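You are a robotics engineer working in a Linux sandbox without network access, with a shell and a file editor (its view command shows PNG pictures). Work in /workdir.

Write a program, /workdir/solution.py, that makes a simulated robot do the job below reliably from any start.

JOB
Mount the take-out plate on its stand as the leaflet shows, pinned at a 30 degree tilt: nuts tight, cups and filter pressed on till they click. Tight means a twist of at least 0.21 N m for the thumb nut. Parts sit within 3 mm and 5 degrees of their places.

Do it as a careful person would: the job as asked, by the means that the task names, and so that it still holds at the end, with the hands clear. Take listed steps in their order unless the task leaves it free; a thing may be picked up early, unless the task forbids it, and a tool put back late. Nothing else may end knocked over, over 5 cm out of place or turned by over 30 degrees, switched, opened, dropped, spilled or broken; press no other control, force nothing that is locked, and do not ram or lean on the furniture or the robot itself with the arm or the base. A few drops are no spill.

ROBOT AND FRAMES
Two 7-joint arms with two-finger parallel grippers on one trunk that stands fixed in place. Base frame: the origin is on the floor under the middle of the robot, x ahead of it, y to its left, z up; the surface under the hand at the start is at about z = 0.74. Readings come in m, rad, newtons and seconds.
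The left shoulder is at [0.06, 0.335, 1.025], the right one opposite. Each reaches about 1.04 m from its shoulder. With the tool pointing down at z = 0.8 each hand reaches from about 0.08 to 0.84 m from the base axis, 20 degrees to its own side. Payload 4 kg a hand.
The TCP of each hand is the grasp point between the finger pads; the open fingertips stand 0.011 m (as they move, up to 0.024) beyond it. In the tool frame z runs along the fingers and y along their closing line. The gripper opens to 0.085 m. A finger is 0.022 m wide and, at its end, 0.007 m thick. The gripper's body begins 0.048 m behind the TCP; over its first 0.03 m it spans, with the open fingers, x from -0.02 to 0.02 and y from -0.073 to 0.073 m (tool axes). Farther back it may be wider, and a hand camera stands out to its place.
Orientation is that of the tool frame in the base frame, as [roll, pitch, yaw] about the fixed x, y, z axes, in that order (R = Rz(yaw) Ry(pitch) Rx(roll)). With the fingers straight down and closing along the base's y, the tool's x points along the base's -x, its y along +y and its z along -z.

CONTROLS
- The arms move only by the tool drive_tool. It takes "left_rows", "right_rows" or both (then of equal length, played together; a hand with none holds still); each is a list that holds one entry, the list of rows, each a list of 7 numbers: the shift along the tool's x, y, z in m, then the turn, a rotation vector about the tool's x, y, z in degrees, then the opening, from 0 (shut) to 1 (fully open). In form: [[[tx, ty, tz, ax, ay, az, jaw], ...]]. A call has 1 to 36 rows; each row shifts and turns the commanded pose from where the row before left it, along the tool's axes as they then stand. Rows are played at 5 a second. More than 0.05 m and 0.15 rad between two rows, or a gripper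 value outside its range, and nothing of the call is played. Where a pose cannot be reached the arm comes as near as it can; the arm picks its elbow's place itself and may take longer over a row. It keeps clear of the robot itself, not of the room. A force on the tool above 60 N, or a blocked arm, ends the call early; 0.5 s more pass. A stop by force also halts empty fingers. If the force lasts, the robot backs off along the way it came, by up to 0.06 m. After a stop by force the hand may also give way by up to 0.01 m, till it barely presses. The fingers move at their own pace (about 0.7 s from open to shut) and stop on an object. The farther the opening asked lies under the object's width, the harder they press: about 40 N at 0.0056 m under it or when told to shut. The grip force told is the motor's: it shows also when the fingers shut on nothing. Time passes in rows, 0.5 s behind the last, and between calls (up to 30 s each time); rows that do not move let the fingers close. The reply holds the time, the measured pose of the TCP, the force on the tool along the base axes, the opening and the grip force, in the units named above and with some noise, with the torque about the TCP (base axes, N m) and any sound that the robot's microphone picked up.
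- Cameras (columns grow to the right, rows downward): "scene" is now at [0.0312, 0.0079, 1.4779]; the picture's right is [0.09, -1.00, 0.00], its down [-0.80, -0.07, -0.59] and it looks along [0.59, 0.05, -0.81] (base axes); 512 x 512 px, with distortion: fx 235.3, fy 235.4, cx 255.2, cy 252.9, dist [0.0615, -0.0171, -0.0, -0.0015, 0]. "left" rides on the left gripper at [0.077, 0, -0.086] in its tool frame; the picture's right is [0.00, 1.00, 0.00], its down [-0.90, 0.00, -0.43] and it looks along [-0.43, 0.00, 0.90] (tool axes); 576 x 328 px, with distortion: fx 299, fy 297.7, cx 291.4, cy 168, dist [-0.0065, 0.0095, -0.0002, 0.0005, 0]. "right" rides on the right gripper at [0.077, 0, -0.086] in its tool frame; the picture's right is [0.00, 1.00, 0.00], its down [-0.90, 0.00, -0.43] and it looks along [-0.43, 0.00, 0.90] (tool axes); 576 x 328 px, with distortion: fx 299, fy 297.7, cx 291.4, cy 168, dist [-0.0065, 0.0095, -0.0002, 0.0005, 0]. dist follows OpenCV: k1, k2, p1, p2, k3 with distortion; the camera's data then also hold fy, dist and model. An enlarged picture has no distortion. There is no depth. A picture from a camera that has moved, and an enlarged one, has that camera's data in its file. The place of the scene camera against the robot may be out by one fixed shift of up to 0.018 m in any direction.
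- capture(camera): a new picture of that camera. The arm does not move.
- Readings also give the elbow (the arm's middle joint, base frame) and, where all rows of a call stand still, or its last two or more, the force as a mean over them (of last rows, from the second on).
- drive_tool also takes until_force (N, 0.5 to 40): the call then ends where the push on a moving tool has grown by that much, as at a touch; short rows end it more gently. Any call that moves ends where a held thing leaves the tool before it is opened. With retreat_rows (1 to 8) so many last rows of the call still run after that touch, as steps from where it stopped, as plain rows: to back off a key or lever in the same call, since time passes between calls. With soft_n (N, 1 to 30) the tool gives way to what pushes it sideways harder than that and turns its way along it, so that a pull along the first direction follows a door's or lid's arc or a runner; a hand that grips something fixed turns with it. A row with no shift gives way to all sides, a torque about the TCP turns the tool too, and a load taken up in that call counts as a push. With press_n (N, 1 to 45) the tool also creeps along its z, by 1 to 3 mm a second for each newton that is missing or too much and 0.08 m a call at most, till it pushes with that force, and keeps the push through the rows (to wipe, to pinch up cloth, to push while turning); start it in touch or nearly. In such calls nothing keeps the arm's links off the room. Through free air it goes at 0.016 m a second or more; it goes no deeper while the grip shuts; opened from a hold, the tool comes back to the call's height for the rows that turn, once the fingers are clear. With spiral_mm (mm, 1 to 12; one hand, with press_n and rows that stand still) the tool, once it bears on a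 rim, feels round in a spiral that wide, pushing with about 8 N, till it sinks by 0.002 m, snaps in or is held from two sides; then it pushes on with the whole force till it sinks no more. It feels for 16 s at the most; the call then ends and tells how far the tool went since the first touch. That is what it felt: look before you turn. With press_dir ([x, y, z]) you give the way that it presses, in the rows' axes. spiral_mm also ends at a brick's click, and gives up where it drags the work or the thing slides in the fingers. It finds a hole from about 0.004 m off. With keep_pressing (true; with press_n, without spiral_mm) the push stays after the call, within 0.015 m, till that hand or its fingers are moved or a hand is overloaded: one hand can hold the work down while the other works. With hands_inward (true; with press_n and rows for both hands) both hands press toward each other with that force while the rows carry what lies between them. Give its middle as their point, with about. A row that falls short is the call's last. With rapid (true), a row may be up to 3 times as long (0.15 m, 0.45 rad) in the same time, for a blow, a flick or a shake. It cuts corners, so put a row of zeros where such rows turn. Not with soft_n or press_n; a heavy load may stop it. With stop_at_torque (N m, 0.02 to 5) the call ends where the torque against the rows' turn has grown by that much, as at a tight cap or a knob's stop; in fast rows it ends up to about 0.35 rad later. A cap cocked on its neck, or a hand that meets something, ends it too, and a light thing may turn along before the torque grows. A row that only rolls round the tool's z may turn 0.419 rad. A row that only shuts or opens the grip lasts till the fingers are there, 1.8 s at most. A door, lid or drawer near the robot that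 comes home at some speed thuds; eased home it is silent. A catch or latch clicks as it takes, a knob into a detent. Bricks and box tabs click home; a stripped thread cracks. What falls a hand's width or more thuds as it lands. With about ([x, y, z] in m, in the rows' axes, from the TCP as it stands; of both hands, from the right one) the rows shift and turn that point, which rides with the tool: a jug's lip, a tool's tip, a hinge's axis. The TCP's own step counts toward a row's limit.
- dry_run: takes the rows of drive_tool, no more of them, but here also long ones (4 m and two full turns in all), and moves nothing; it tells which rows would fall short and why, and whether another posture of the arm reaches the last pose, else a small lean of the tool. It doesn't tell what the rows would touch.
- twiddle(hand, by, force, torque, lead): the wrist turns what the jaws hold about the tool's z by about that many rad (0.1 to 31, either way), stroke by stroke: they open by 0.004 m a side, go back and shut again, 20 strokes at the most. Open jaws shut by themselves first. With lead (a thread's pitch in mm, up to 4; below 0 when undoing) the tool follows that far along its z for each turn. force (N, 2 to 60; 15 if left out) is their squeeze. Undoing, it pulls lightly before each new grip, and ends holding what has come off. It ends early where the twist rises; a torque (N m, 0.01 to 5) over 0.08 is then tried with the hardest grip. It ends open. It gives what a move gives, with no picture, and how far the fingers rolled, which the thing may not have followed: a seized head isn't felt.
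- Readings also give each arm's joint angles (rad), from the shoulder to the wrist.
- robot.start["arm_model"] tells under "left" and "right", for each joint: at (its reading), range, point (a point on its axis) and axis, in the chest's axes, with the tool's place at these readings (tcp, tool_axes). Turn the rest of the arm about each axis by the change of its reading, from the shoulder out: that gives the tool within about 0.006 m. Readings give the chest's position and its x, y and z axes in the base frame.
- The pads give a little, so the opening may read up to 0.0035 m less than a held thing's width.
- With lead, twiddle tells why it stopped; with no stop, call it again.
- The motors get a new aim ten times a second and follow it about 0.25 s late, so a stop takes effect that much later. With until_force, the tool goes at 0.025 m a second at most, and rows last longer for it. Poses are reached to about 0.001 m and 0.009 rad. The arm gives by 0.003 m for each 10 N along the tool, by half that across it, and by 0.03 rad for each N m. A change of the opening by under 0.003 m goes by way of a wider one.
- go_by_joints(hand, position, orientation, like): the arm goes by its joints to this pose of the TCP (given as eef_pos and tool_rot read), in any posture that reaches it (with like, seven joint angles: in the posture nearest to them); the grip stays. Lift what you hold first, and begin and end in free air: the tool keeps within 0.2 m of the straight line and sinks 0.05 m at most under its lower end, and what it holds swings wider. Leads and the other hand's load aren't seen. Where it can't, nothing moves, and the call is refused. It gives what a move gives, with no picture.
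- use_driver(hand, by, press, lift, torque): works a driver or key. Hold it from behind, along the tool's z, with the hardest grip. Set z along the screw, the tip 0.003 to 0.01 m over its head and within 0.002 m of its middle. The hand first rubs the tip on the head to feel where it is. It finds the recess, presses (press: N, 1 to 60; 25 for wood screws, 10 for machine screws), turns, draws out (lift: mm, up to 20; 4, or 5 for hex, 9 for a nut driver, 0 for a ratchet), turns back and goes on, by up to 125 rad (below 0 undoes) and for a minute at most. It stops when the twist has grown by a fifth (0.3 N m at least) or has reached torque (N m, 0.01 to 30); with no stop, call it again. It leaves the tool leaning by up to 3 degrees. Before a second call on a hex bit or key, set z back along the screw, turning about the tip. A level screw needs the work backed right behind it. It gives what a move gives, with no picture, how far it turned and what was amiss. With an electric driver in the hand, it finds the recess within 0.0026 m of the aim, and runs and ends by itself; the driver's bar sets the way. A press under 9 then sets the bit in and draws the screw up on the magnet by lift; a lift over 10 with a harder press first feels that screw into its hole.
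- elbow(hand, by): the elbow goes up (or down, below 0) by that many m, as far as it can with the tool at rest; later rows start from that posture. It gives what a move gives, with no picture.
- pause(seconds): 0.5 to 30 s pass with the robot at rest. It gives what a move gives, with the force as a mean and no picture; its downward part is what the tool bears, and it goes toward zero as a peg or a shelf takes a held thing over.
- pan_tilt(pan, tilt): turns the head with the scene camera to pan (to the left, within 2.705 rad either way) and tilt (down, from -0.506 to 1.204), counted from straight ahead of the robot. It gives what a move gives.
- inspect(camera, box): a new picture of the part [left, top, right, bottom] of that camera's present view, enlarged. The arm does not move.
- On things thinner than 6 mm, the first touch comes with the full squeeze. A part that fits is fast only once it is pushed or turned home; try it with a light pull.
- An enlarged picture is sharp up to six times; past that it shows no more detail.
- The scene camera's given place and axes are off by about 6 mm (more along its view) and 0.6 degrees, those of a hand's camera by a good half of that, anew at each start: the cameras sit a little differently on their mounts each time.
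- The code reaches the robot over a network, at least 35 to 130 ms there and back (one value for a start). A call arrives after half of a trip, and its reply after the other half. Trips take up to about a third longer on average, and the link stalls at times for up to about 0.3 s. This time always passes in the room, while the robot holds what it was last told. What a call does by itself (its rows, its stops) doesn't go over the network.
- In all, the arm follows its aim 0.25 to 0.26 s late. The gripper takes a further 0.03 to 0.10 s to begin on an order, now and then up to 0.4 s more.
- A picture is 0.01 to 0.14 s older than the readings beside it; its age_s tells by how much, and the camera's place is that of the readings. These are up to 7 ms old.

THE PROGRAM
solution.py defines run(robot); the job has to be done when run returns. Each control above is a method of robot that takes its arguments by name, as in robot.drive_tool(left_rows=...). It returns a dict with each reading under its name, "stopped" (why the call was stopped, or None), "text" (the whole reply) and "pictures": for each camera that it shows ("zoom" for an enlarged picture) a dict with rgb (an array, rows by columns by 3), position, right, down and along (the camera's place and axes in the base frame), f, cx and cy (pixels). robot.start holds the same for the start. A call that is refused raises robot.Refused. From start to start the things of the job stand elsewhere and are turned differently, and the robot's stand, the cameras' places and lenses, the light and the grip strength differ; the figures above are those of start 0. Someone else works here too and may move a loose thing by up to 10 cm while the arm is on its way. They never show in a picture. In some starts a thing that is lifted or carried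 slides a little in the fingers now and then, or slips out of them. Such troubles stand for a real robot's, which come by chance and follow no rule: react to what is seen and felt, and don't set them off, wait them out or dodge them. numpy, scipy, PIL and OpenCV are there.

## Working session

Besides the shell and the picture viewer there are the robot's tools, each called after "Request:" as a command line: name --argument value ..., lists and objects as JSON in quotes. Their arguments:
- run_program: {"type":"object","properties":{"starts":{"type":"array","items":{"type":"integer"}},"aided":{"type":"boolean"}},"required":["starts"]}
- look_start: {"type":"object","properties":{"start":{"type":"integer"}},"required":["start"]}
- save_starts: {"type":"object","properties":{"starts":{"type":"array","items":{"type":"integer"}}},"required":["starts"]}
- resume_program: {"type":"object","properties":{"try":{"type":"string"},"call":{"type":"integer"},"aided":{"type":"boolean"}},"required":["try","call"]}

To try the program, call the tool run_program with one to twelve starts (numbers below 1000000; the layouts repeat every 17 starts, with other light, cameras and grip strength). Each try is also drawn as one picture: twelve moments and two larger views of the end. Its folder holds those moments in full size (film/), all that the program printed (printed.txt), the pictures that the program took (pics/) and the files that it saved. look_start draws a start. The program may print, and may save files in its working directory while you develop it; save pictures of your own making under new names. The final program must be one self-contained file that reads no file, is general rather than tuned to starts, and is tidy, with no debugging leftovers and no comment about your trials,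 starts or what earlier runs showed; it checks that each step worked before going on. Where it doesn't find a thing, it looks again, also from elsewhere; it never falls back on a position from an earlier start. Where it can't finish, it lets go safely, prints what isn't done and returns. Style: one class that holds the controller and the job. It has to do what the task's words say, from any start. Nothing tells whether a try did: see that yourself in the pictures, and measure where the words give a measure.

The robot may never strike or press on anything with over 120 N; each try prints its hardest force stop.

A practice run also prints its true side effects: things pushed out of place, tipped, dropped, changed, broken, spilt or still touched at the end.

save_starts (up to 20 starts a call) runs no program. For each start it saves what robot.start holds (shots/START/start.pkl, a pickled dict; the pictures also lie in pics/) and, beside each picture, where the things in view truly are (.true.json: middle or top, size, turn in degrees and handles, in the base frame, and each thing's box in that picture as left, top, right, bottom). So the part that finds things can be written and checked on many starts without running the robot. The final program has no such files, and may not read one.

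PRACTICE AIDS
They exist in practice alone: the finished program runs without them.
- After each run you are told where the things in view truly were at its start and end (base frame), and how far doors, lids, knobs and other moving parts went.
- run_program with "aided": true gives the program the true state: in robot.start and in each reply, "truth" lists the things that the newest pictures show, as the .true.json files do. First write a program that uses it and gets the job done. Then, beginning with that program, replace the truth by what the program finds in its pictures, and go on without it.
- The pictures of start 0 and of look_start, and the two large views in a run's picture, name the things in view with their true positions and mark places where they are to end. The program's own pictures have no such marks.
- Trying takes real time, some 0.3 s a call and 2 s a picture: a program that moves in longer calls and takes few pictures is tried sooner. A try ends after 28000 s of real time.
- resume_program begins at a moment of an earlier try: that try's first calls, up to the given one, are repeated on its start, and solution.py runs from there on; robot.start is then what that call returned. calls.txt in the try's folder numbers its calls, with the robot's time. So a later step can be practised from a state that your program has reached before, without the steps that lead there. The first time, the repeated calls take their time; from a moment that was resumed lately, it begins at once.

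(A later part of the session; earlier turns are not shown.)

```bash
cd /workdir && cat src/d_vision.py
```

```text
# ---------------------------------------------------------------- pictures

GAMMA = 2.2


def make_view(picture, camera, covers=()):
    """An undistorted picture with its camera's pose; the covers are solids that stand in its way."""
    focal = np.array([picture["f"], picture.get("fy", picture["f"])])
    centre = np.array([picture["cx"], picture["cy"]]) - 0.5
    matrix = np.array([[focal[0], 0, centre[0]], [0, focal[1], centre[1]], [0, 0, 1]])
    rgb = cv2.undistort(np.asarray(picture["rgb"], np.uint8), matrix, np.array(picture.get("dist", [0] * 5), float))
    light = cv2.GaussianBlur((np.float32(rgb) / 255) ** GAMMA, (0, 0), 0.7)
    view = SimpleNamespace(light=light, rgb=255 * light ** (1 / GAMMA), focal=focal, centre=centre, camera=camera)
    view.clear = np.pad(np.float32(~covered_by(view, covers))[3:-3, 3:-3], 3)
    return view


def project(view, points):
    local = carry(inv(view.camera), points)
    return local[..., :2] / np.maximum(local[..., 2:], 1) * view.focal + view.centre


def pixels_per_mm(view, points):
    return view.focal[0] / np.maximum(carry(inv(view.camera), points)[..., Z], 1)


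def rays(view, pixels):
    flat = (pixels - view.centre) / view.focal
    return unit(np.concatenate([flat, np.ones_like(flat[..., :1])], -1) @ view.camera[:3, :3].T)


def at_height(view, pixels, height):
    """The points that the pixels show, were they that high over the table."""
    ray = rays(view, pixels)
    return view.camera[:3, 3] + ray * (TABLE + height - view.camera[Z, 3]) / np.minimum(ray[..., 2:], -1e-3)


def sample(image, pixels):
    flat = pixels.reshape(-1, pixels.shape[-2], 2).astype(np.float32)
    values = cv2.remap(np.asarray(image, np.float32), flat, None, cv2.INTER_LINEAR)
    return values.reshape(pixels.shape[:-1] + image.shape[2:])


def covered_by(view, solids, margin=0.0):
    """Where the solids, grown by the margin, lie in the picture."""
    mask = np.zeros(view.rgb.shape[:2], np.uint8)
    rim = turn(Z, np.arange(15, 360, 30))[:, :3, X]
    for solid in solids:
        ring = np.sign(rim) * (solid.half - solid.rounding) + rim * (solid.rounding + margin)
        height = (solid.half[Z] + margin) * UP
        points = carry(solid.pose, np.vstack(np.linspace(ring - height, ring + height, 5)))
        points = points[carry(inv(view.camera), points)[:, Z] > 10]
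        if len(points) > 2:
            cv2.fillConvexPoly(mask, cv2.convexHull(np.int32(16 * project(view, points))), 1, shift=4)
    return mask > 0


def greenness(view):
    red, green, blue = np.log(np.moveaxis(view.rgb, -1, 0) + 12)
    return green - (red + blue) / 2


def match(template, pose, reach, swing):
    """Slides and turns a pose till the template fits best; also gives the score.

    The template lists a view, an image made of it, and the points that should lie where that image is high.
    """
    x, y, yaw = grid(*[np.linspace(-1, 1, 13)] * 3).T
    for scale in (1, 0.3, 0.1):
        poses = pose @ shift(x * reach * scale, y * reach * scale) @ turn(Z, yaw * swing * scale)
        score = 0
        for view, image, points in template:
            blur = min((reach * scale / 15 + 1.5) * pixels_per_mm(view, pose[:3, 3]), 20)
            image = cv2.GaussianBlur(np.float32(image * view.clear), (0, 0), blur)
            score = score + sample(image, project(view, carry(poses, points))).mean(1)
        pose = poses[score.argmax()]
    return pose, score.max()


# ---------------------------------------------------------------- edges, and poses fitted to them

def line(first, last, count):
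    """Points of an edge, each followed by the edge's direction."""
    points = np.linspace(first, last, count + 2)
    return np.hstack([points[1:-1], unit(np.diff(points, axis=0))[1:]])


def circle(pose, radius, count=24):
    rim = pose @ turn(Z, np.arange(count) * 360 / count) @ shift(x=radius)
    return np.hstack([rim[:, :3, 3], rim[:, :3, Y]])


RIM = circle(np.eye(4), 1)


def carry_edges(pose, edges):
    return np.hstack([carry(pose, edges[:, :3]), edges[:, 3:] @ pose[:3, :3].T])


def box_edges(low, high, bevel, eye):
    """The outline of a box with rounded edges."""
    edges, middle = [np.zeros((0, 6))], np.add(low, high) / 2
    for a, b in itertools.combinations(grid(*zip(low, high)), 2):
        outward = np.sign(a - middle) * (a == b)
        if np.count_nonzero(outward) == 2 and np.sum((eye - a) * outward > 0) == 1:
            graze = unit(np.cross(b - a, eye - a))
            inset = bevel * (graze * np.sign(graze @ outward) - outward)
            edges.append(line(a + inset, b + inset, int(norm(b - a) / 7)))
    return np.vstack(edges)


def revolved(profile, eye):
    """The rims and the outline that the eye sees of a round body with this (height, radius) profile."""
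    heights, radii = np.transpose(profile)
    edges = [RIM * (r, r, 0, 1, 1, 1) + (0, 0, z, 0, 0, 0) for z, r in profile]
    for (z0, r0), (z1, r1) in zip(profile, profile[1:]):
        facing = (r0 + (r1 - r0) * (eye[Z] - z0) / max(z1 - z0, 0.1)) / max(norm(eye[:2]), 0.1)
        if z1 - z0 > 3 and abs(facing) < 1:
            side = line((r0, 0, z0), (r1, 0, z1), int((z1 - z0) / 2))
            edges += [carry_edges(pose, side)
                      for pose in turn(Z, np.degrees(np.arctan2(eye[Y], eye[X]) + np.arccos(facing) * np.array([-1, 1])))]
    edges = np.vstack(edges)
    way = edges[:, :3] + unit(eye - edges[:, :3]) * np.linspace(0.7, 7, 30)[:, None, None] ** 2
    return edges[~(np.hypot(way[..., X], way[..., Y]) < np.interp(way[..., Z], heights, radii, 0, 0) - 0.05).any(0)]


def seen_from(pose, outline, eye):
    """An outline given in its own frame, for an eye in the frame that the pose is given in."""
    return carry_edges(pose, outline(carry(inv(pose), eye)))


def cradle_outline(eye):
    return np.vstack([box_edges(*box, 0.3, eye) for box in CRADLE_BOXES[:2]] + [seen_from(LEVER, partial(revolved, KNOB), eye)])


def stand_outline(tilt, eye):
    edges = [box_edges(*box, bevel, eye) for box, bevel in zip(GREEN_BOXES, (0, 0.5, 3))]
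    edges[1:] = [upright[upright[:, Z] > 15] for upright in edges[1:]]
    edges += [circle(PIVOT @ turn(Y, -mark) @ shift(-55, y) @ turn(X, 90), 4.3, 10)
              for mark in (0, 30, 60) for y in (-156, -140)]
    edges += [seen_from(bolt, partial(revolved, ((0, 6.4), (4.6, 6.4))), eye)[::2] for bolt in BOLTS]
    return np.vstack(edges + [seen_from(cradle_on(np.eye(4), tilt), cradle_outline, eye)])


def plate_outline(eye):
    edges = [circle(shift(0, y, 8), radius, 12) for y, radius in ((-73, 4.2), (-42, 4.5), (42, 4.5), (73, 4.2))]
    for a, b in zip(PLATE_RIM, np.roll(PLATE_RIM, -1, axis=0)):
        edges.append(line((*a, 8), (*b, 8), int(norm(b - a) / 5)))
    edges += [seen_from(shift(*p), partial(revolved, ((0, 4), (9, 4))), eye)[::3] for p in NIPPLES]
    return np.vstack(edges)


def part_outline(kind, eye):
    if kind is PLATE:
        return plate_outline(eye)
    bores = [circle(shift(z=z), radius, 12) for z, radius in kind.bores.items() if (eye[Z] > z) == (z > 0)]
    return np.vstack([revolved(kind.profile, eye)] + bores)


def in_sight(view, edges, solids):
    clear = sample(view.clear, project(view, edges[:, :3])) > 0.99
    return edges[clear & ~hidden(edges[:, :3], view.camera[:3, 3], solids)]


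def find_edges(view, edges, reach):
    """For each model edge, the plane through the camera and the nearest strong edge seen, and its strength."""
    if not len(edges):
        return np.zeros((0, 3)), np.zeros(0)
    pixels = project(view, edges[:, :3])
    along = unit(project(view, edges[:, :3] + 0.1 * edges[:, 3:]) - pixels)
    across = along[:, ::-1] * (1, -1)
    span = np.clip(reach * pixels_per_mm(view, edges[:, :3]), 1.5, 60)[:, None]
    steps = np.arange(-np.ceil(span.max()) - 1, np.ceil(span.max()) + 1.1, 0.5)
    probes = pixels[:, None] + across[:, None] * steps[:, None]
    profile = sum(sample(view.light, probes + k * along[:, None]) for k in (-1.5, 0, 1.5)) / 3
    slope = norm(profile[:, 2:] - profile[:, :-2], axis=2)
    before, here, after, steps = slope[:, :-2], slope[:, 1:-1], slope[:, 2:], steps[2:-2]
    level = 255 * (profile[:, 2:-2].mean(2) + 1e-4) ** (1 / GAMMA)
    contrast = here * 255 / GAMMA * (level / 255) ** (1 - GAMMA) / (level + 60)
    contrast *= (here >= np.maximum(before, after)) & (abs(steps) <= span)
    best = np.arange(len(edges)), (np.sqrt(contrast) * np.exp(-0.5 * (steps / span) ** 2)).argmax(1)
    fine = (before - after)[best] / np.minimum((before - 2 * here + after)[best], -1e-6) / 4
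    found = pixels + across * (steps[best[1]] + np.clip(fine, -0.5, 0.5))[:, None]
    strength = np.clip(contrast[best] / 0.06 - 0.3, 0, 1) * (sample(view.clear, found) > 0.99)
    return unit(np.cross(rays(view, found), rays(view, found + along))), strength


def edge_equations(view, edges, reach):
    """The planes of the edges found, how far the model's points miss them, and weights against strays."""
    normals, strength = find_edges(view, edges, reach)
    miss = ((edges[:, :3] - view.camera[:3, 3]) * normals).sum(1)
    return normals, miss, strength / (1 + (miss / max(reach / 3, 0.3)) ** 2)


def leverage(pose, points, normals):
    """How far points move along the normals for a small step of the pose that they ride with."""
    normals = normals @ pose[:3, :3]
    return np.hstack([normals, np.cross(carry(inv(pose), points), normals)])


def fit(views, outline, pose, spread, reaches, solids=()):
    """Fits a pose to the edges in the views; spread tells how far it may stray along and about its own axes.

    Also gives the share of the model's edges that were found.
    """
    first, stiffness = pose, np.diag(1 / np.r_[spread[:3], np.radians(spread[3:])] ** 2)
    for reach in reaches:
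        matrix, pull, weights = stiffness, stiffness @ to_step(inv(first) @ pose), []
        for view in views:
            edges = in_sight(view, seen_from(pose, outline, view.camera[:3, 3]), solids)
            normals, miss, weight = edge_equations(view, edges, reach)
            jacobian = leverage(pose, edges[:, :3], normals)
            weighted = jacobian.T * weight * 4 / reach ** 2
            matrix, pull = matrix + weighted @ jacobian, pull + weighted @ miss
            weights.extend(weight)
        pose = pose @ from_step(-np.linalg.solve(matrix, pull))
    return pose, np.sum(weights) / (len(weights) + 5)


def fit_mount(views, tools, stand, tilt, spread):
    """Fits a hand camera's mount, and the stand's pose with it, to views from several tool poses."""
    first, mount = stand, CAMERA_MOUNT
    stiffness = np.diag(1 / np.r_[spread[:3], np.radians(spread[3:]), [3] * 3, [0.002] * 3] ** 2)
    for reach in (14, 14, 10, 10, 7, 7, 5, 3, 2, 2, 1.5, 1, 1, 1):
        matrix, weights = stiffness, []
        pull = stiffness @ np.r_[to_step(inv(first) @ stand), to_step(inv(CAMERA_MOUNT) @ mount)]
        for view, tool in zip(views, tools):
            view.camera = tool @ mount
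            edges = seen_from(stand, partial(stand_outline, tilt), view.camera[:3, 3])
            edges = in_sight(view, edges, stand_solids(stand, tilt))
            normals, miss, weight = edge_equations(view, edges, reach)
            jacobian = np.hstack([leverage(stand, edges[:, :3], normals), -leverage(view.camera, edges[:, :3], normals)])
            weighted = jacobian.T * weight * 4 / reach ** 2
            matrix, pull = matrix + weighted @ jacobian, pull + weighted @ miss
            weights.extend(weight)
        step = -np.linalg.solve(matrix, pull)
        stand, mount = stand @ from_step(step[:6]), mount @ from_step(step[6:])
    return mount, stand, np.mean(weights)


# ---------------------------------------------------------------- finding things

def match_stand(views, stand, reach, swing):
    """The stand's rough pose from where the pictures are green, and how well it matches."""
    frame = np.vstack([grid(np.linspace(-77, 57, 8), np.linspace(-167, 167, 14), (12,)),
                       grid((-72, -20, 32), (-156, -140), (30, 70, 112)), grid((-32, 32), (140, 156), (30, 70, 112))])
    around = np.vstack([grid((-84, 64), np.linspace(-170, 170, 12), (12,)), grid(np.linspace(-80, 60, 10), (-174, 174), (12,)),
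                        grid((-23, 23), np.linspace(-135, 135, 10), (91,))])
    template = []
    for view, (points, sign) in itertools.product(views, ((frame, 1), (around, -1))):
        seen = ~hidden(points, carry(inv(stand), view.camera[:3, 3]), stand_solids(np.eye(4), 0))
        template.append((view, sign * (greenness(view) > 0.35) / len(views), points[seen]))
    return match(template, stand, reach, swing)


def spot_stand(view):
    """The stand, if one of the picture's green patches has its shape."""
    _, _, stats, centres = cv2.connectedComponentsWithStats(np.uint8(greenness(view) > 0.35))
    found = [(None, 0.5)]
    for k in 1 + np.argsort(-stats[1:, cv2.CC_STAT_AREA])[:3]:
        x, y, _ = at_height(view, centres[k], 25)
        found.append(match_stand([view], shift(x, y, TABLE) @ turn(Z, np.degrees(np.arctan2(y, x))), 80, 50))
    return max(found, key=lambda pair: pair[1])[0]


def spot_leaflet(view, stand):
    """The leaflet's foot, from the pattern of green drawings on it."""
    drawings = [(150, 215), (48, 215), (-18, 220), (-150, 207), (180, 112), (52, 120), (-18, 112), (-150, 120),
                (100, 33), (-96, 27), (-25, 50), (-165, 20)]
    blanks = [(y, z) for y in range(-200, 201, 100) for z in (170, 280)] + [(180, 50), (25, 50), (100, 245), (-90, 220)]
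    green = greenness(view)
    green = (green > np.median(green) + 0.1) & ~covered_by(view, stand_solids(stand, 0), 8)
    template = [(view, sign * green, carry(LEAFLET_LEAN, np.insert(points, 0, 0, axis=1)))
                for points, sign in ((drawings, 1), (blanks, -1))]
    found = [match(template, stand @ shift(x, y), 70, 35) for x, y in grid((100, 200, 300), range(-300, 301, 120))]
    return max([(None, 0.3)] + found, key=lambda pair: pair[1])[0]


def table_tone(views, stand):
    """The table's colour, as the views show it round the stand."""
    points = carry(stand, grid(range(-180, 121, 15), range(-400, 401, 15), (0,)))
    tones = []
    for view in views:
        pixels = project(view, points[~hidden(points, view.camera[:3, 3], stand_solids(stand, 0))])
        tones.extend(np.log(sample(view.rgb, pixels)[sample(view.clear, pixels) > 0.99] + 2))
    warmth = np.dot(tones, (1, 0, -1))
    return np.median(np.array(tones)[warmth >= np.median(warmth)], 0)


def sort_colours(view, tone, fixtures):
    """Gives the view a mask for each colour, judged against the table's tone, outside the known fixtures."""
    red, green, blue = np.moveaxis(np.log(view.rgb + 2) - tone, -1, 0)
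    bright, cool, leafy = (red + green + blue) / 3, blue - red, green - (red + blue) / 2
    grey = (abs(leafy + 0.04) < 0.11) & (bright > -0.7) & (cool < 0.55) & ((cool > 0.11) | (view.rgb.min(2) > 245))
    brass = (cool < -0.35) & (leafy > -0.05) & (red > green - 0.15)
    glare = (bright > 0.4) & (cool < 0.1) & (leafy > -0.02) & (cv2.dilate(np.uint8(brass), np.ones((25, 25))) > 0)
    masks = dict(table=(abs(leafy) < 0.06) & (abs(cool) < 0.1) & (bright > -0.9) & (bright < 0.45) & ~grey,
                 black=(bright < -0.7) & (abs(leafy + 0.06) < 0.16) & (cool > 0.11) & (cool < 0.6),
                 grey=grey & ~glare, brass=brass | glare,
                 blue=(cool > 0.7) & (blue > green + 0.15), red=(red - green > 0.5) & (leafy < -0.15))
    view.free = (view.clear > 0) & ~covered_by(view, fixtures, 2)
    view.all_colours, view.colours = masks, {name: mask & view.free for name, mask in masks.items()}


def spots(view, colour, least, most):
    """The pixels at the middles of patches of a colour whose half width, in mm, is within the bounds."""
    mask = np.uint8(view.colours[colour])
    cv2.drawContours(mask, cv2.findContours(mask, cv2.RETR_EXTERNAL, cv2.CHAIN_APPROX_SIMPLE)[0], -1, 1, cv2.FILLED)
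    depth = cv2.distanceTransform(mask, cv2.DIST_L2, 5)
    inside = np.argwhere(mask)[:, ::-1]
    peaks = np.argwhere((depth > 2) & (depth == cv2.dilate(depth, np.ones((7, 7)))))
    found = []
    for row, column in sorted(peaks, key=lambda peak: -depth[tuple(peak)]):
        middle = np.array([column, row], float)
        scale = pixels_per_mm(view, at_height(view, middle, 20))
        if least < depth[row, column] / scale < most and all(norm(middle - other) > 1.2 * most * scale for other in found):
            for _ in range(3):
                middle = inside[norm(inside - middle, axis=1) < 1.15 * most * scale].mean(0)
            away = norm(inside - middle, axis=1) / (most * scale)
            if np.sum((away > 1.3) & (away < 1.64)) < 0.35 * np.pi * (most * scale) ** 2:
                found.append(middle)
    return np.reshape(found, (-1, 2))


def patch_length(view, colour, pixel):
    """How long, in pixels, the patch of a colour round a pixel is."""
    outlines = cv2.findContours(np.uint8(view.colours[colour]), cv2.RETR_LIST, cv2.CHAIN_APPROX_SIMPLE)[0]
    nearest = min(outlines, key=lambda outline: abs(cv2.pointPolygonTest(outline, pixel.tolist(), True)))
    return 2 * cv2.minEnclosingCircle(nearest)[1]


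def spot_plate(view):
    """The plate's rough pose, if the picture has brass spots in the pattern of its nipples."""
    points = at_height(view, spots(view, "brass", 4, 11), 26)
    found = [(None, 3.6)]
    for middle, end in itertools.permutations(points, 2):
        if abs(norm(end - middle) - 103) < 10:
            pose = pointing(middle - 14 * UP, end - middle) @ turn(Y, -90) @ turn(Z, 90)
            miss = norm(carry(pose, NIPPLES)[:, None, :2] - points[:, :2], axis=2).min(1)
            found.append((pose, np.exp(-(miss / 12) ** 2).sum()))
    return max(found, key=lambda pair: pair[1])[0]


def part_spots(view, kind):
    if kind is PLATE:
        pose = spot_plate(view)
        return np.zeros((0, 2)) if pose is None else project(view, carry(pose, [(0, 0, PLATE.mark)]))
    return spots(view, kind.colour, 0.58 * kind.radius, 1.4 * kind.radius)


def spot_tilt(views, stand):
    """The cradle's tilt, and the share of its edges that were found."""
    outline, found = partial(seen_from, shift(z=-4), cradle_outline), []
    for guess in range(-6, 70, 6):
        pose, share = fit(views, outline, stand @ PIVOT @ turn(Y, -guess), (0.01, 0.01, 0.01, 0.01, 4, 0.01),
                          (6, 4, 3, 2, 1.5, 1), stand_solids(stand, guess)[:-1])
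        found.append((-np.degrees(to_step(inv(stand) @ pose)[3 + Y]), share))
    return max(found, key=lambda pair: pair[1])


def crossing(views, pixels):
    """The point nearest to the rays through one pixel of each view."""
    eyes = np.array([view.camera[:3, 3] for view in views])
    across = np.array([np.eye(3) - np.outer(rays(view, p), rays(view, p)) for view, p in zip(views, pixels)])
    return np.linalg.lstsq(across.sum(0), np.einsum("nij,nj->i", across, eyes), rcond=None)[0]


def crowding(views, points):
    """For each point, from 0 to 1, how much it looks in all the views as if something lay there."""
    height, signs = points[..., Z] - TABLE, []
    for view in views:
        parts = sum(view.colours[colour] for colour in ("black", "brass", "blue", "red"))
        pixels = project(view, points)
        signs.append(sample(parts, pixels) * (height < 40)
                     + sample(view.colours["grey"], pixels) * np.interp(height, (12, 20, 36), (1, 0.3, 0.2), right=0))
    return np.min(signs, axis=0)


def beyond_outline(view, kind, pose, least=0.0):
    """How many mm each pixel lies outside a part's outline, leaving out what has less than the least radius."""
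    shape = np.zeros(view.clear.shape, np.uint8)
    if kind is PLATE:
        cv2.fillPoly(shape, [np.int32(16 * project(view, carry(pose, np.insert(PLATE_RIM, 2, 6, axis=1))))], 1, shift=4)
    else:
        rims = [project(view, carry(pose, RIM[:, :3] * r + z * UP)) for z, r in kind.profile if r > least]
        for pair in zip(rims, rims[1:]):
            cv2.fillConvexPoly(shape, cv2.convexHull(np.int32(16 * np.vstack(pair))), 1, shift=4)
    depths = [cv2.distanceTransform(side, cv2.DIST_L2, 3).clip(0, 999) for side in (1 - shape, shape)]
    return (depths[0] - depths[1]) / pixels_per_mm(view, pose[:3, 3])


def colour_share(view, colour, zone):
    return np.sum(view.colours[colour] & zone) / (np.sum(view.free & zone) + 5)


def colour_fit(view, kind, pose):
    """How much more of the part's colour lies just inside its outline than just outside."""
    beyond = beyond_outline(view, kind, pose, 5)
    return colour_share(view, kind.colour, abs(beyond + 0.8) < 0.8) - colour_share(view, kind.colour, abs(beyond - 0.8) < 0.8)


def credit(views, kind, pose, solids):
    """How surely the views show a loose part in a pose: it has its edges and its colour, and ends where it should."""
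    score = fit_part(views, kind, pose, [0.1] * 6, [1], solids)[1]
    for view in views:
        beyond = beyond_outline(view, kind, pose)
        score += 0.5 * colour_share(view, kind.colour, beyond < -0.5) / len(views)
        score -= (0.5 if kind is PLATE else 1.5) * colour_share(view, kind.colour, abs(beyond - 2.5) < 1.5) / len(views)
    return score


def fit_part(views, kind, pose, spread, reaches, solids=()):
    """Fits a part, turning it about its mark."""
    down = shift(z=-kind.mark)
    pose, share = fit(views, partial(seen_from, down, partial(part_outline, kind)), pose @ inv(down), spread, reaches, solids)
    return pose @ down, share


def settle(views, kind, pose, solids, rise=4.0, rock=0.3):
    """Fits a loose part that may rise and rock by so much; also scores how well the pose explains the views."""
    upward = abs(pose[Z, :3])
    spread = np.r_[4 * (1 - upward) + rise * upward, 15 * upward + rock * (1 - upward)]
    if kind is PLATE:
        return fit_part(views, kind, pose, spread, (8, 6, 4, 3, 2, 1.5, 1, 1), solids)
    pose, share = fit_part(views, kind, pose, np.r_[spread[:5], 0.01], (5, 4, 3, 3, 2, 2, 1.5, 1, 1), solids)
    spine = carry(pose, np.linspace(3, kind.length - 3, 12)[:, None] * UP)
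    bare = np.mean([sample(view.colours["table"], project(view, spine)) for view in views]) * (upward[Z] < 0.7)
    return pose, share + np.mean([colour_fit(view, kind, pose) for view in views]) - bare


def guess_part(views, kind, point, solids):
    """Tries a round part standing, upside down and lying at a point; gives the best pose."""
    found = []
    for axis in [UP, -UP] + list(turn(Z, np.arange(0, 360, 20))[:, :3, X]):
        mark = kind.mark if axis[Z] > 0 else min(kind.mark, np.mean(kind.grip))
        found.append(settle(views, kind, pointing(point - mark * axis, axis), solids))
    pose, score = max(found, key=lambda pair: pair[1] + 0.02 * pair[0][Z, Z])
    propped = settle(views, kind, pose, solids, rock=15)
    if propped[1] > score + 0.15:
        return propped[0]
    lowest = min(carry(pose, [(0, 0, 0), (0, 0, kind.length)])[:, Z]) - kind.width / 2 * abs(pose[Z, X])
    sink = min(lowest - SUPPORTS, key=abs)
    return shift(z=-sink * (abs(sink) < 3.5)) @ pose
```

```bash
cd /workdir && cat src/e_motion.py src/f_looking.py
```

```text
# ---------------------------------------------------------------- the controller and the job

TRIES = 6
CLUTTER, LIFT = 40.0, 60.0
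CELLS = grid(range(-230, 381, 10), range(-650, 651, 10), (0,)).reshape(-1, 131, 3)
SURVEY = np.vstack([grid((-90, 140), (-520, -300, 300, 520), (0,)), grid((-130, 130), (0,), (0,))])


class Job:
    """One arm works at a time, while the other waits to its side. A RuntimeError is a setback."""

    def __init__(self, robot):
        self.robot, self.state, self.lenses = robot, robot.start, robot.start["pictures"]
        chest = placed(1000 * np.array(self.state["chest position"]),
                       Rotation.from_matrix(np.transpose(self.state["chest axes"])))
        self.arms = {hand: make_arm(self.state["arm_model"][hand], chest, self.tool(hand)) for hand in HANDS}
        self.mounts, self.tones = {}, {}
        self.hand, self.aim, self.opening = HANDS[0], self.tool(HANDS[0]), FULL_GAP
        self.held, self.way_out, self.clicked = None, None, False
        self.stand, self.tilt, self.leaflet = None, 0.0, None
        self.sightings, self.done, self.bare = [], [], np.zeros(CELLS.shape[:2], np.uint8)
        self.attempt, self.dice = 0, np.random.default_rng(0)

    # ------------------------------------------------------------ readings and plain moves

    def tool(self, hand=None):
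        hand = hand or self.hand
        return placed(1000 * np.array(self.state[hand + "_eef_pos"]),
                      Rotation.from_euler("xyz", self.state[hand + "_tool_rot"]))

    def angles(self, hand=None):
        return np.array(self.state[(hand or self.hand) + "_joint angles"])

    def gap(self):
        return 1000 * self.state[self.hand + "_finger_gap"]

    def command(self, control, **arguments):
        """Calls a control that moves the robot, and tells why it stopped, if it did."""
        try:
            self.state = getattr(self.robot, control)(**arguments)
        except self.robot.Refused as refusal:
            raise RuntimeError(f"the robot refused a move ({refusal})") from refusal
        self.clicked |= bool(re.search(r"heard:.*(click|snap)", self.state["text"]))
        if self.held and self.opening == 0 and self.gap() < 3:
            self.aim = self.tool()
            raise RuntimeError(f"the {self.held.kind.name} slipped out of the fingers")
        return self.state["stopped"]

    def drive(self, steps, **options):
        rows = [[*map(float, step[:3] / 1000), *map(float, np.degrees(step[3:])), float(self.opening / FULL_GAP)]
                for step in steps]
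        return self.command("drive_tool", **{self.hand + "_rows": [rows]}, **options)

    def open_to(self, gap):
        if gap != self.opening:
            self.opening = min(gap, FULL_GAP)
            self.drive(np.zeros((1, 6)))

    def follow(self, poses, **options):
        """Drives through the poses, a row for each; tells why the tool stopped, if it did."""
        for first in range(0, len(poses), 36):
            path = [self.aim, *poses[first:first + 36]]
            stopped = self.drive([to_step(inv(a) @ b) for a, b in zip(path, path[1:])], **options)
            self.aim = self.tool() if stopped else path[-1]
            if stopped:
                return stopped
        return None

    def slide(self, pose, stride, **options):
        """Goes straight to a pose, in rows of about a stride."""
        return self.follow(spaced([self.aim, pose], stride, 0.1), **options)

    def go(self, pose, angles=None):
        """One move by the joints; without angles, in the posture that the arm has."""
        if angles is None:
            angles = solve_joints(self.arms[self.hand], pose, self.angles())
        yaw = np.arctan2(pose[Y, X], pose[X, X])
        rest = turn(Z, -np.degrees(yaw)) @ pose
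        orientation = [np.arctan2(-rest[Y, Z], rest[Y, Y]), np.arctan2(-rest[Z, X], rest[X, X]), yaw]
        stopped = self.command("go_by_joints", hand=self.hand, position=(pose[:3, 3] / 1000).tolist(),
                               orientation=[float(a) for a in orientation], like=angles.tolist())
        self.aim = self.tool() if stopped else pose
        if stopped or norm(self.tool()[:3, 3] - pose[:3, 3]) > 10:
            raise RuntimeError(f"the arm did not arrive ({stopped})")

    # ------------------------------------------------------------ moves through the room

    def place_of(self, seat):
        return cradle_on(self.stand, self.tilt) @ seat.pose

    def fixtures(self, without=None):
        """The stand with all that is mounted on it, and the leaflet; the stand's base comes first."""
        solids = stand_solids(self.stand, self.tilt)
        for seat in self.done:
            solids += [] if seat is without else part_solids(seat.kind, self.place_of(seat))
        if self.leaflet is not None:
            solids.append(block(self.leaflet @ LEAFLET_LEAN, (-20, -220, -10), (12, 220, 310)))
        return solids

    def room(self, floor=0.0):
        """The table, raised by floor, the head's pole, the wall and the leaflet's prop."""
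        solids = [block(np.eye(4), (-3000, -3000, 0), (3000, 3000, TABLE + floor)), HEAD_POLE]
        if self.stand is not None:
            solids.append(block(self.stand, (420, -2000, 0), (900, 2000, 2000)))
        if self.leaflet is not None:
            solids.append(block(self.leaflet @ LEAFLET_LEAN, (-20, -220, -10), (170, 220, 310)))
        return solids

    def solids(self, floor=0.0):
        return self.room(floor) + ([] if self.stand is None else self.fixtures())

    def other_arm(self, hand):
        other = HANDS[hand == HANDS[0]]
        frames = joint_frames(self.arms[other], self.angles(other))
        return [drum(shift(*p), 70, -70, 70) for p in link_points(frames)] + [drum(frames[7], 115, -320, 35)]

    def balls(self):
        """The balls that cover the working hand and its load."""
        balls = hand_balls(self.gap())
        return np.vstack([balls, part_balls(self.held.kind, self.held.pose)]) if self.held else balls

    def room_along(self, first, last, solids):
        """The least clearance of the arm and its load on the straight way between two postures."""
        frames = joint_frames(self.arms[self.hand], np.linspace(first, last, int(abs(last - first).max() / 0.02) + 2))
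        return min(clearance(frames[7], self.balls(), solids).min(), distance(link_points(frames), solids).min() - 65)

    def route(self, goal):
        """Postures that lead to the goal clear of everything known."""
        arm, start, solids = self.arms[self.hand], self.angles(), self.solids(CLUTTER) + self.other_arm(self.hand)
        nodes = [start, goal]
        for angles in (start, goal, (start + goal) / 2):
            tool = joint_frames(arm, angles)[7]
            inward = unit((arm.shoulder - tool[:3, 3]) * (1, 1, 0))
            for away in (70 * UP, -70 * tool[:3, Z], 160 * UP + 40 * inward, 260 * UP + 140 * inward):
                nodes.append(solve_joints(arm, shift(*away + 15 * self.attempt * self.dice.normal(size=3)) @ tool, angles))
        room = [self.room_along(node, node, solids) for node in nodes]
        queue, reached = [(0.0, True, [0])], set()
        while queue:
            cost, checked, way = heapq.heappop(queue)
            here = way[-1]
            if here in reached:
                continue
            if not checked:
                least = self.room_along(nodes[way[-2]], nodes[here], solids)
                if least > min(12, room[way[-2]] - 2, room[here] - 2):
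                    tight = max(0, 15 - least) / 4 * norm(nodes[here] - nodes[way[-2]])
                    heapq.heappush(queue, (cost + tight, True, way))
            elif here == 1:
                return [nodes[k] for k in way[1:]]
            else:
                reached.add(here)
                for k, node in enumerate(nodes):
                    if k == 1 or room[k] > min(4, room[here]):
                        heapq.heappush(queue, (cost + 0.5 + norm(node - nodes[here]), False, way + [k]))
        raise RuntimeError("there is no clear way for the arm")

    def travel(self, pose, angles):
        """Goes to a pose in legs so short that the robot keeps to the way that was checked."""
        arm, legs = self.arms[self.hand], self.route(angles)
        while legs:
            tools = joint_frames(arm, np.linspace(self.angles(), legs[0], 15))[7]
            path = tools[:, :3, 3]
            if (norm(path - np.linspace(path[0], path[-1], 15), axis=1).max() > 150
                    or path[:, Z].min() < path[[0, -1], Z].min() - 30):
                legs.insert(0, (self.angles() + legs[0]) / 2)
            else:
                self.go(tools[-1] if len(legs) > 1 else pose, legs.pop(0))

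    def raised(self, path):
        """A tool's path lifted just clear of everything, and its cost: high, awkward or near the table's edge is bad."""
        lifts, solids = np.arange(0, 301, 10), self.solids(CLUTTER) + self.other_arm(self.hand)
        solids += [drum(shift(*arm.shoulder), 100, -400, 100) for arm in self.arms.values()]
        room = clearance(shift(z=lifts)[:, None] @ path, self.balls(), solids).min(-1)
        spans = norm(path[:, None, :3, 3] - path[:, :3, 3], axis=-1)
        blocked = room < np.minimum(8, (room[0, [0, -1]] - 2 + spans[:, [0, -1]] / 10).min(1))
        needed = (blocked * (lifts[:, None] + 10)).max(0)
        path = shift(z=(needed - np.maximum(1.5 * spans - 25, 0)).max(1)) @ path
        x, _, height = carry(inv(self.stand), path[:, :3, 3]).T
        strain = min(self.effort(self.hand, path)[1].max(), 20)
        cost = height.max() + np.mean(height + np.maximum(-110 - x, 0)) + np.trace(spans, 1) / 20 + 20 * strain
        return path, np.inf if blocked[-1].any() else cost

    def convey(self, pose, angles):
        """Takes a load to a pose at a gentle pace, low and over the table, turning the way that the wrist allows."""
        tools = joint_frames(self.arms[self.hand], np.linspace(self.angles(), angles, 30))[7]
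        twist = np.degrees(sum(to_step(inv(a) @ b)[3 + Z] for a, b in zip(tools, tools[1:])))
        step, shares = to_step(inv(self.aim) @ pose @ turn(Z, -twist)), np.linspace(0, 1, 60)
        path = np.array([self.aim @ from_step(step * share) for share in shares]) @ turn(Z, twist * shares)
        first, last = carry(inv(self.stand), path[[0, -1], :3, 3])
        beside, options = 195 + self.held.kind.radius, []
        for lane in ((), (-60,), (-90,), (-120,)):
            detour = grid(lane, np.clip([first[Y], last[Y]], -beside, beside), [min(first[Z], last[Z])])
            corners = carry(self.stand, [first, *detour, last])
            ends = np.cumsum([0, *norm(np.diff(corners, axis=0), axis=1)])
            path[:, :3, 3] = np.transpose([np.interp(shares * ends[-1], ends, values) for values in corners.T])
            options.append(self.raised(path))
        path, cost = min(options, key=lambda pair: pair[1])
        if np.isfinite(cost) and (stopped := self.follow(spaced([self.aim, *path, pose], 20, 0.12))):
            raise RuntimeError(f"the arm did not arrive ({stopped})")
        if apart(self.tool(), pose) > 4:
            self.travel(pose, angles)

    def hover(self, tool, way):
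        """Goes to the start of the way in to a tool pose, in the posture that suits that pose."""
        above, angles = shift(*way) @ tool, self.effort(self.hand, tool[None], self.angles() if self.held else None)[0]
        angles = solve_joints(self.arms[self.hand], above, angles[0])
        if self.held:
            self.convey(above, angles)
        else:
            self.travel(above, angles)

    def back_off(self):
        """Leaves the work along the way that the hand came."""
        way, self.way_out = self.way_out, None
        if way is not None:
            self.go(shift(*way) @ self.tool())

    def park(self):
        arm = self.arms[self.hand]
        side = np.sign(arm.shoulder[Y])
        poses = shift(*arm.shoulder + (130, 340 * side, 115)) @ turn(Z, np.arange(0, 360, 30)) @ turn(Y, 180)
        angles, cost = self.effort(self.hand, poses)
        if norm(self.tool()[:3, 3] - poses[0, :3, 3]) > 20:
            self.travel(poses[cost.argmin()], angles[cost.argmin()])

    def use(self, hand):
        if hand != self.hand:
            self.park()
            self.hand, self.aim = hand, self.tool(hand)
            self.opening = min(self.gap(), FULL_GAP)

    def effort(self, hand, tools, loaded=None):
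        """Postures for tool poses and their costs; a hand keeps near the posture in which it took its load.

        After a setback chance has a say, so that other ways are tried.
        """
        near, tie = (self.angles(hand), 0.2) if loaded is None else (loaded, 1.0)
        angles, cost = postures(self.arms[hand], tools, near, tie)
        cost[distance(link_points(joint_frames(self.arms[hand], angles)), self.room(CLUTTER)).min(0) < 80] = np.inf
        return angles, cost + 0.6 * self.attempt * self.dice.random(len(cost))

    # ------------------------------------------------------------ looking

    def camera(self):
        return self.tool() @ self.mounts.get(self.hand, CAMERA_MOUNT)

    def develop(self, picture):
        view = make_view(picture, self.camera(), finger_solids(self.tool(), self.gap()))
        if self.hand in self.tones:
            sort_colours(view, self.tones[self.hand], self.fixtures()[1:])
        return view

    def frame(self):
        """All that the working hand's camera shows."""
        view = self.develop(self.robot.capture(camera=self.hand)["pictures"][self.hand])
        if self.hand in self.tones and not self.held:
            self.take_stock(view)
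        return view

    def zoom(self, kind, point):
        """A picture enlarged to suit a part at a point."""
        if kind is PLATE:
            return self.frame()
        lens, (x, y, z) = self.lenses[self.hand], np.maximum(carry(inv(self.camera()), point), (-np.inf, -np.inf, 50))
        size = np.array(np.shape(lens["rgb"])[1::-1])
        half = size / 2 * min((kind.length + 45) * lens["f"] / z / size[1], 0.6)
        middle = np.clip(np.array([x, y]) * lens["f"] / z + (lens["cx"], lens["cy"]), half, size - half)
        box = [round(float(edge)) for edge in np.r_[middle - half, middle + half]]
        return self.develop(self.robot.inspect(camera=self.hand, box=box)["pictures"]["zoom"])

    def viewpoint(self, hand, target, reach, slope, unlike):
        """The cost, hand, tool pose and posture of the best view of a point, other than the given views."""
        azimuth, slopes, roll = grid(range(0, 360, 30), (10, 25, 38, 50, 62), range(0, 360, 30)).T
        cameras = shift(*target) @ turn(Z, azimuth) @ turn(Y, 180 - slopes) @ turn(Z, roll) @ shift(z=-reach)
        tools = cameras @ inv(CAMERA_MOUNT)
        angles, cost = self.effort(hand, tools)
        cost += abs(slopes - slope) / 25 + angle_between(tools[:, :3, Z], -UP) / 120 + 0.8 * (hand != self.hand)
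        cost += 6 * hidden(target + 14 * grid((-1, 1), (-1, 1), (0,))[:, None], cameras[:, :3, 3], self.fixtures()).mean(0)
        for view in unlike:
            cost += np.maximum(0, 45 - angle_between(cameras[:, :3, Z], view.camera[:3, Z])) / 12
            cost += np.maximum(0, 70 - angle_between(cameras[:, :3, X], view.camera[:3, X])) / 70
        cost[clearance(tools, hand_balls(FULL_GAP), self.solids(CLUTTER)).min(-1) < 20] = np.inf
        best = cost.argmin()
        return cost[best], hand, tools[best], angles[best]

    def look(self, target, reach, slope, unlike=(), hands=None):
        """A hand camera's view of a point, or None where no hand gets there."""
        cost, hand, tool, angles = min(self.viewpoint(hand, target, reach, slope, unlike) for hand in hands or self.mounts)
        if np.isinf(cost):
            return None
        self.use(hand)
        self.travel(tool, angles)
        self.open_to(FULL_GAP)
        return self.frame()

    def find_stand(self):
        """Finds the stand and the leaflet roughly, with the head's camera."""
        for hand in HANDS:
            self.use(hand)
            self.park()
        for pan in (self.state["head pan, tilt"][0], 0, 0.7, -0.7):
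            self.command("pan_tilt", pan=pan, tilt=0.8 + 0.04 * self.attempt)
            picture = self.robot.capture(camera="scene")["pictures"]["scene"]
            axes = np.transpose([picture[axis] for axis in ("right", "down", "along")])
            view = make_view(picture, placed(1000 * np.array(picture["position"]), Rotation.from_matrix(axes)))
            self.stand = spot_stand(view)
            self.leaflet = None if self.stand is None else spot_leaflet(view, self.stand)
            if self.leaflet is not None:
                return
        raise RuntimeError("the stand and its leaflet are not to be seen")

    def calibrate(self, hand):
        """Finds how a hand's camera sits on it, and the stand exactly."""
        views, tools = [], []
        for point in carry(self.stand, [(0, 150, 125), (-120, 0, 30), (0, -150, 125), (60, 0, 110)]):
            if view := self.look(point, 300, 38, views, [hand]):
                views.append(view)
                tools.append(self.tool())
        if len(views) > 2:
            stand = match_stand(views, self.stand, 45, 6)[0]
            mount, stand, share = fit_mount(views, tools, stand, self.tilt, (20, 20, 1, 0.01, 0.01, 5))
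            if share < 0.38:
                raise RuntimeError(f"the {hand} camera's pictures do not fit the stand")
            self.stand = stand @ from_step(to_step(inv(stand) @ self.stand) * len(self.mounts) / 2)
            self.mounts[hand], self.tones[hand] = mount, table_tone(views, stand)
            for view in views:
                sort_colours(view, self.tones[hand], self.fixtures()[1:])
                self.take_stock(view)

    def take_stock(self, view):
        """Notes where the table is bare, and what looks like a loose part."""
        pixels = project(view, carry(self.stand, CELLS))
        seen = sample(view.free, pixels) > 0.99
        self.bare[seen] = sample(view.colours["table"], pixels)[seen] > 0.3
        for sighting in self.sightings:
            sighting.trust *= 1 - 0.7 * sample(view.colours["table"], project(view, sighting.point[None]))[0]
        for kind in KINDS:
            for pixel in part_spots(view, kind):
                point = at_height(view, pixel, kind.mark + 4)
                local, scale = carry(inv(self.stand), point), pixels_per_mm(view, point)
                if scale > 0.55 and norm(CELLS[..., :2] - local[:2], axis=-1).min() < 10:
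                    attached = kind is DOWEL and patch_length(view, kind.colour, pixel) > 50 * scale
                    self.sighting(kind, point).trust += scale * (0.02 if attached else 1)

    def sighting(self, kind, point):
        for known in self.sightings:
            if known.kind is kind and norm(known.point - point) < 12 + kind.radius:
                known.point = point
                return known
        self.sightings.append(SimpleNamespace(kind=kind, point=point, trust=0.0, failures=0))
        return self.sightings[-1]

    def examine(self, kind, point):
        """Looks from two sides at what was sighted near a point; gives the part, if it is one."""
        frames, views, pixels = [], [], []
        for leeway in (130, 35):
            frame = self.look(point, 205 + kind.radius / 2, 30, frames)
            seen = [(at_height(frame, pixel, kind.mark + 4), pixel) for pixel in (part_spots(frame, kind) if frame else ())]
            if seen := [pair for pair in seen if norm(pair[0] - point) < leeway]:
                point, pixel = min(seen, key=lambda pair: norm(pair[0] - point))
            elif frame and frames:
                pixel = project(frame, point)
            else:
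                return None
            frames.append(frame)
            pixels.append(pixel)
            views.append(frame if kind is PLATE else self.zoom(kind, point))
        if kind is PLATE:
            pose = settle(views, kind, spot_plate(frames[0]), self.fixtures(), rise=10, rock=4)[0]
        else:
            pose = guess_part(views, kind, crossing(frames, pixels), self.fixtures())
        score = credit(views, kind, pose, self.fixtures())
        self.note("examine", kind=kind, pose=pose, score=score, views=views)
        if score < kind.credible:
            return None
        return SimpleNamespace(kind=kind, pose=pose, frames=frames, sighting=self.sighting(kind, point))

    def find(self, kind):
        """Examines the likely sightings of a part, searches the table for more, and last tries the unlikely ones."""
        places, tried = list(carry(self.stand, SURVEY)), set()
        while True:
            odds = [(seen.trust / 20 ** seen.failures, k) for k, seen in enumerate(self.sightings)
                    if seen.kind is kind and k not in tried]
            likelihood, best = max(odds, default=(0, None))
            if likelihood > (0.4 if places else 0.03 / (1 + self.attempt) ** 4):
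                if part := self.examine(kind, self.sightings[best].point):
                    return part
                tried.add(best)
                self.sightings[best].failures += 1
            elif places:
                places.sort(key=lambda place: norm(place - self.tool()[:3, 3]))
                self.look(places.pop(0), 350, 10 + 20 * (self.attempt % 3))
            else:
                raise RuntimeError(f"no loose {kind.name} is to be seen")

    def check_hold(self):
        """Looks at how the held part sits in the fingers now, and allows for it where it has slid."""
        kind, pads = self.held.kind, shift(z=fingertip(self.gap()) - 4)
        view = self.zoom(kind, carry(self.tool() @ self.held.pose, kind.length / 2 * UP))
        outline = partial(seen_from, inv(pads) @ self.held.pose, partial(part_outline, kind))
        guesses = [self.tool() @ pads @ shift(z=out) @ turn(Y, lean) for out, lean in grid((0, 5), (0, -15, 15))]
        found = [fit([view], outline, guess, (2, 0.1, 2, 0.1, 6, 0.1), (4, 3, 2, 1.5, 1, 0.7, 0.7)) for guess in guesses]
        pose, share = max(found, key=lambda pair: pair[1] - apart(pair[0], guesses[0]) / 150)
        self.note("hold", kind=kind, pose=pose @ inv(pads) @ self.held.pose, prior=self.tool() @ self.held.pose, score=share, views=[view], more=round(apart(pose, guesses[0]), 1))
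        if share < 0.2:
            raise RuntimeError(f"the {kind.name} sits askew in the fingers")
        if apart(pose, guesses[0]) > 2.5:
            self.held.pose = inv(self.tool()) @ pose @ inv(pads) @ self.held.pose

    def in_place(self, seat):
        """Whether a part is to be seen on its seat, from where the hand is or else from two other sides."""
        kind, place, views = seat.kind, self.place_of(seat), []
        point = carry(place, kind.mark * UP)
        while len(views) < 3 and (not views or self.look(point, 205 + kind.radius / 2, 35, views)):
            views.append(view := self.zoom(kind, point))
            pose, share = fit_part([view], kind, place, (1, 1, 2, 2, 2, 0.3), (3, 2, 2, 1.5, 1, 1), self.fixtures(seat))
            body = beyond_outline(view, kind, pose, 5) < 0
            coloured = np.sum(view.all_colours[kind.colour] * view.clear * body) / (np.sum(body) + 5)
            self.note("seated", kind=kind, pose=pose, prior=place, score=share, views=[view], more=(round(coloured, 2), round(apart(pose, place), 1)))
            if share > 0.3 and coloured > 0.2 and apart(pose, place) < 4:
                return True
        return False
```

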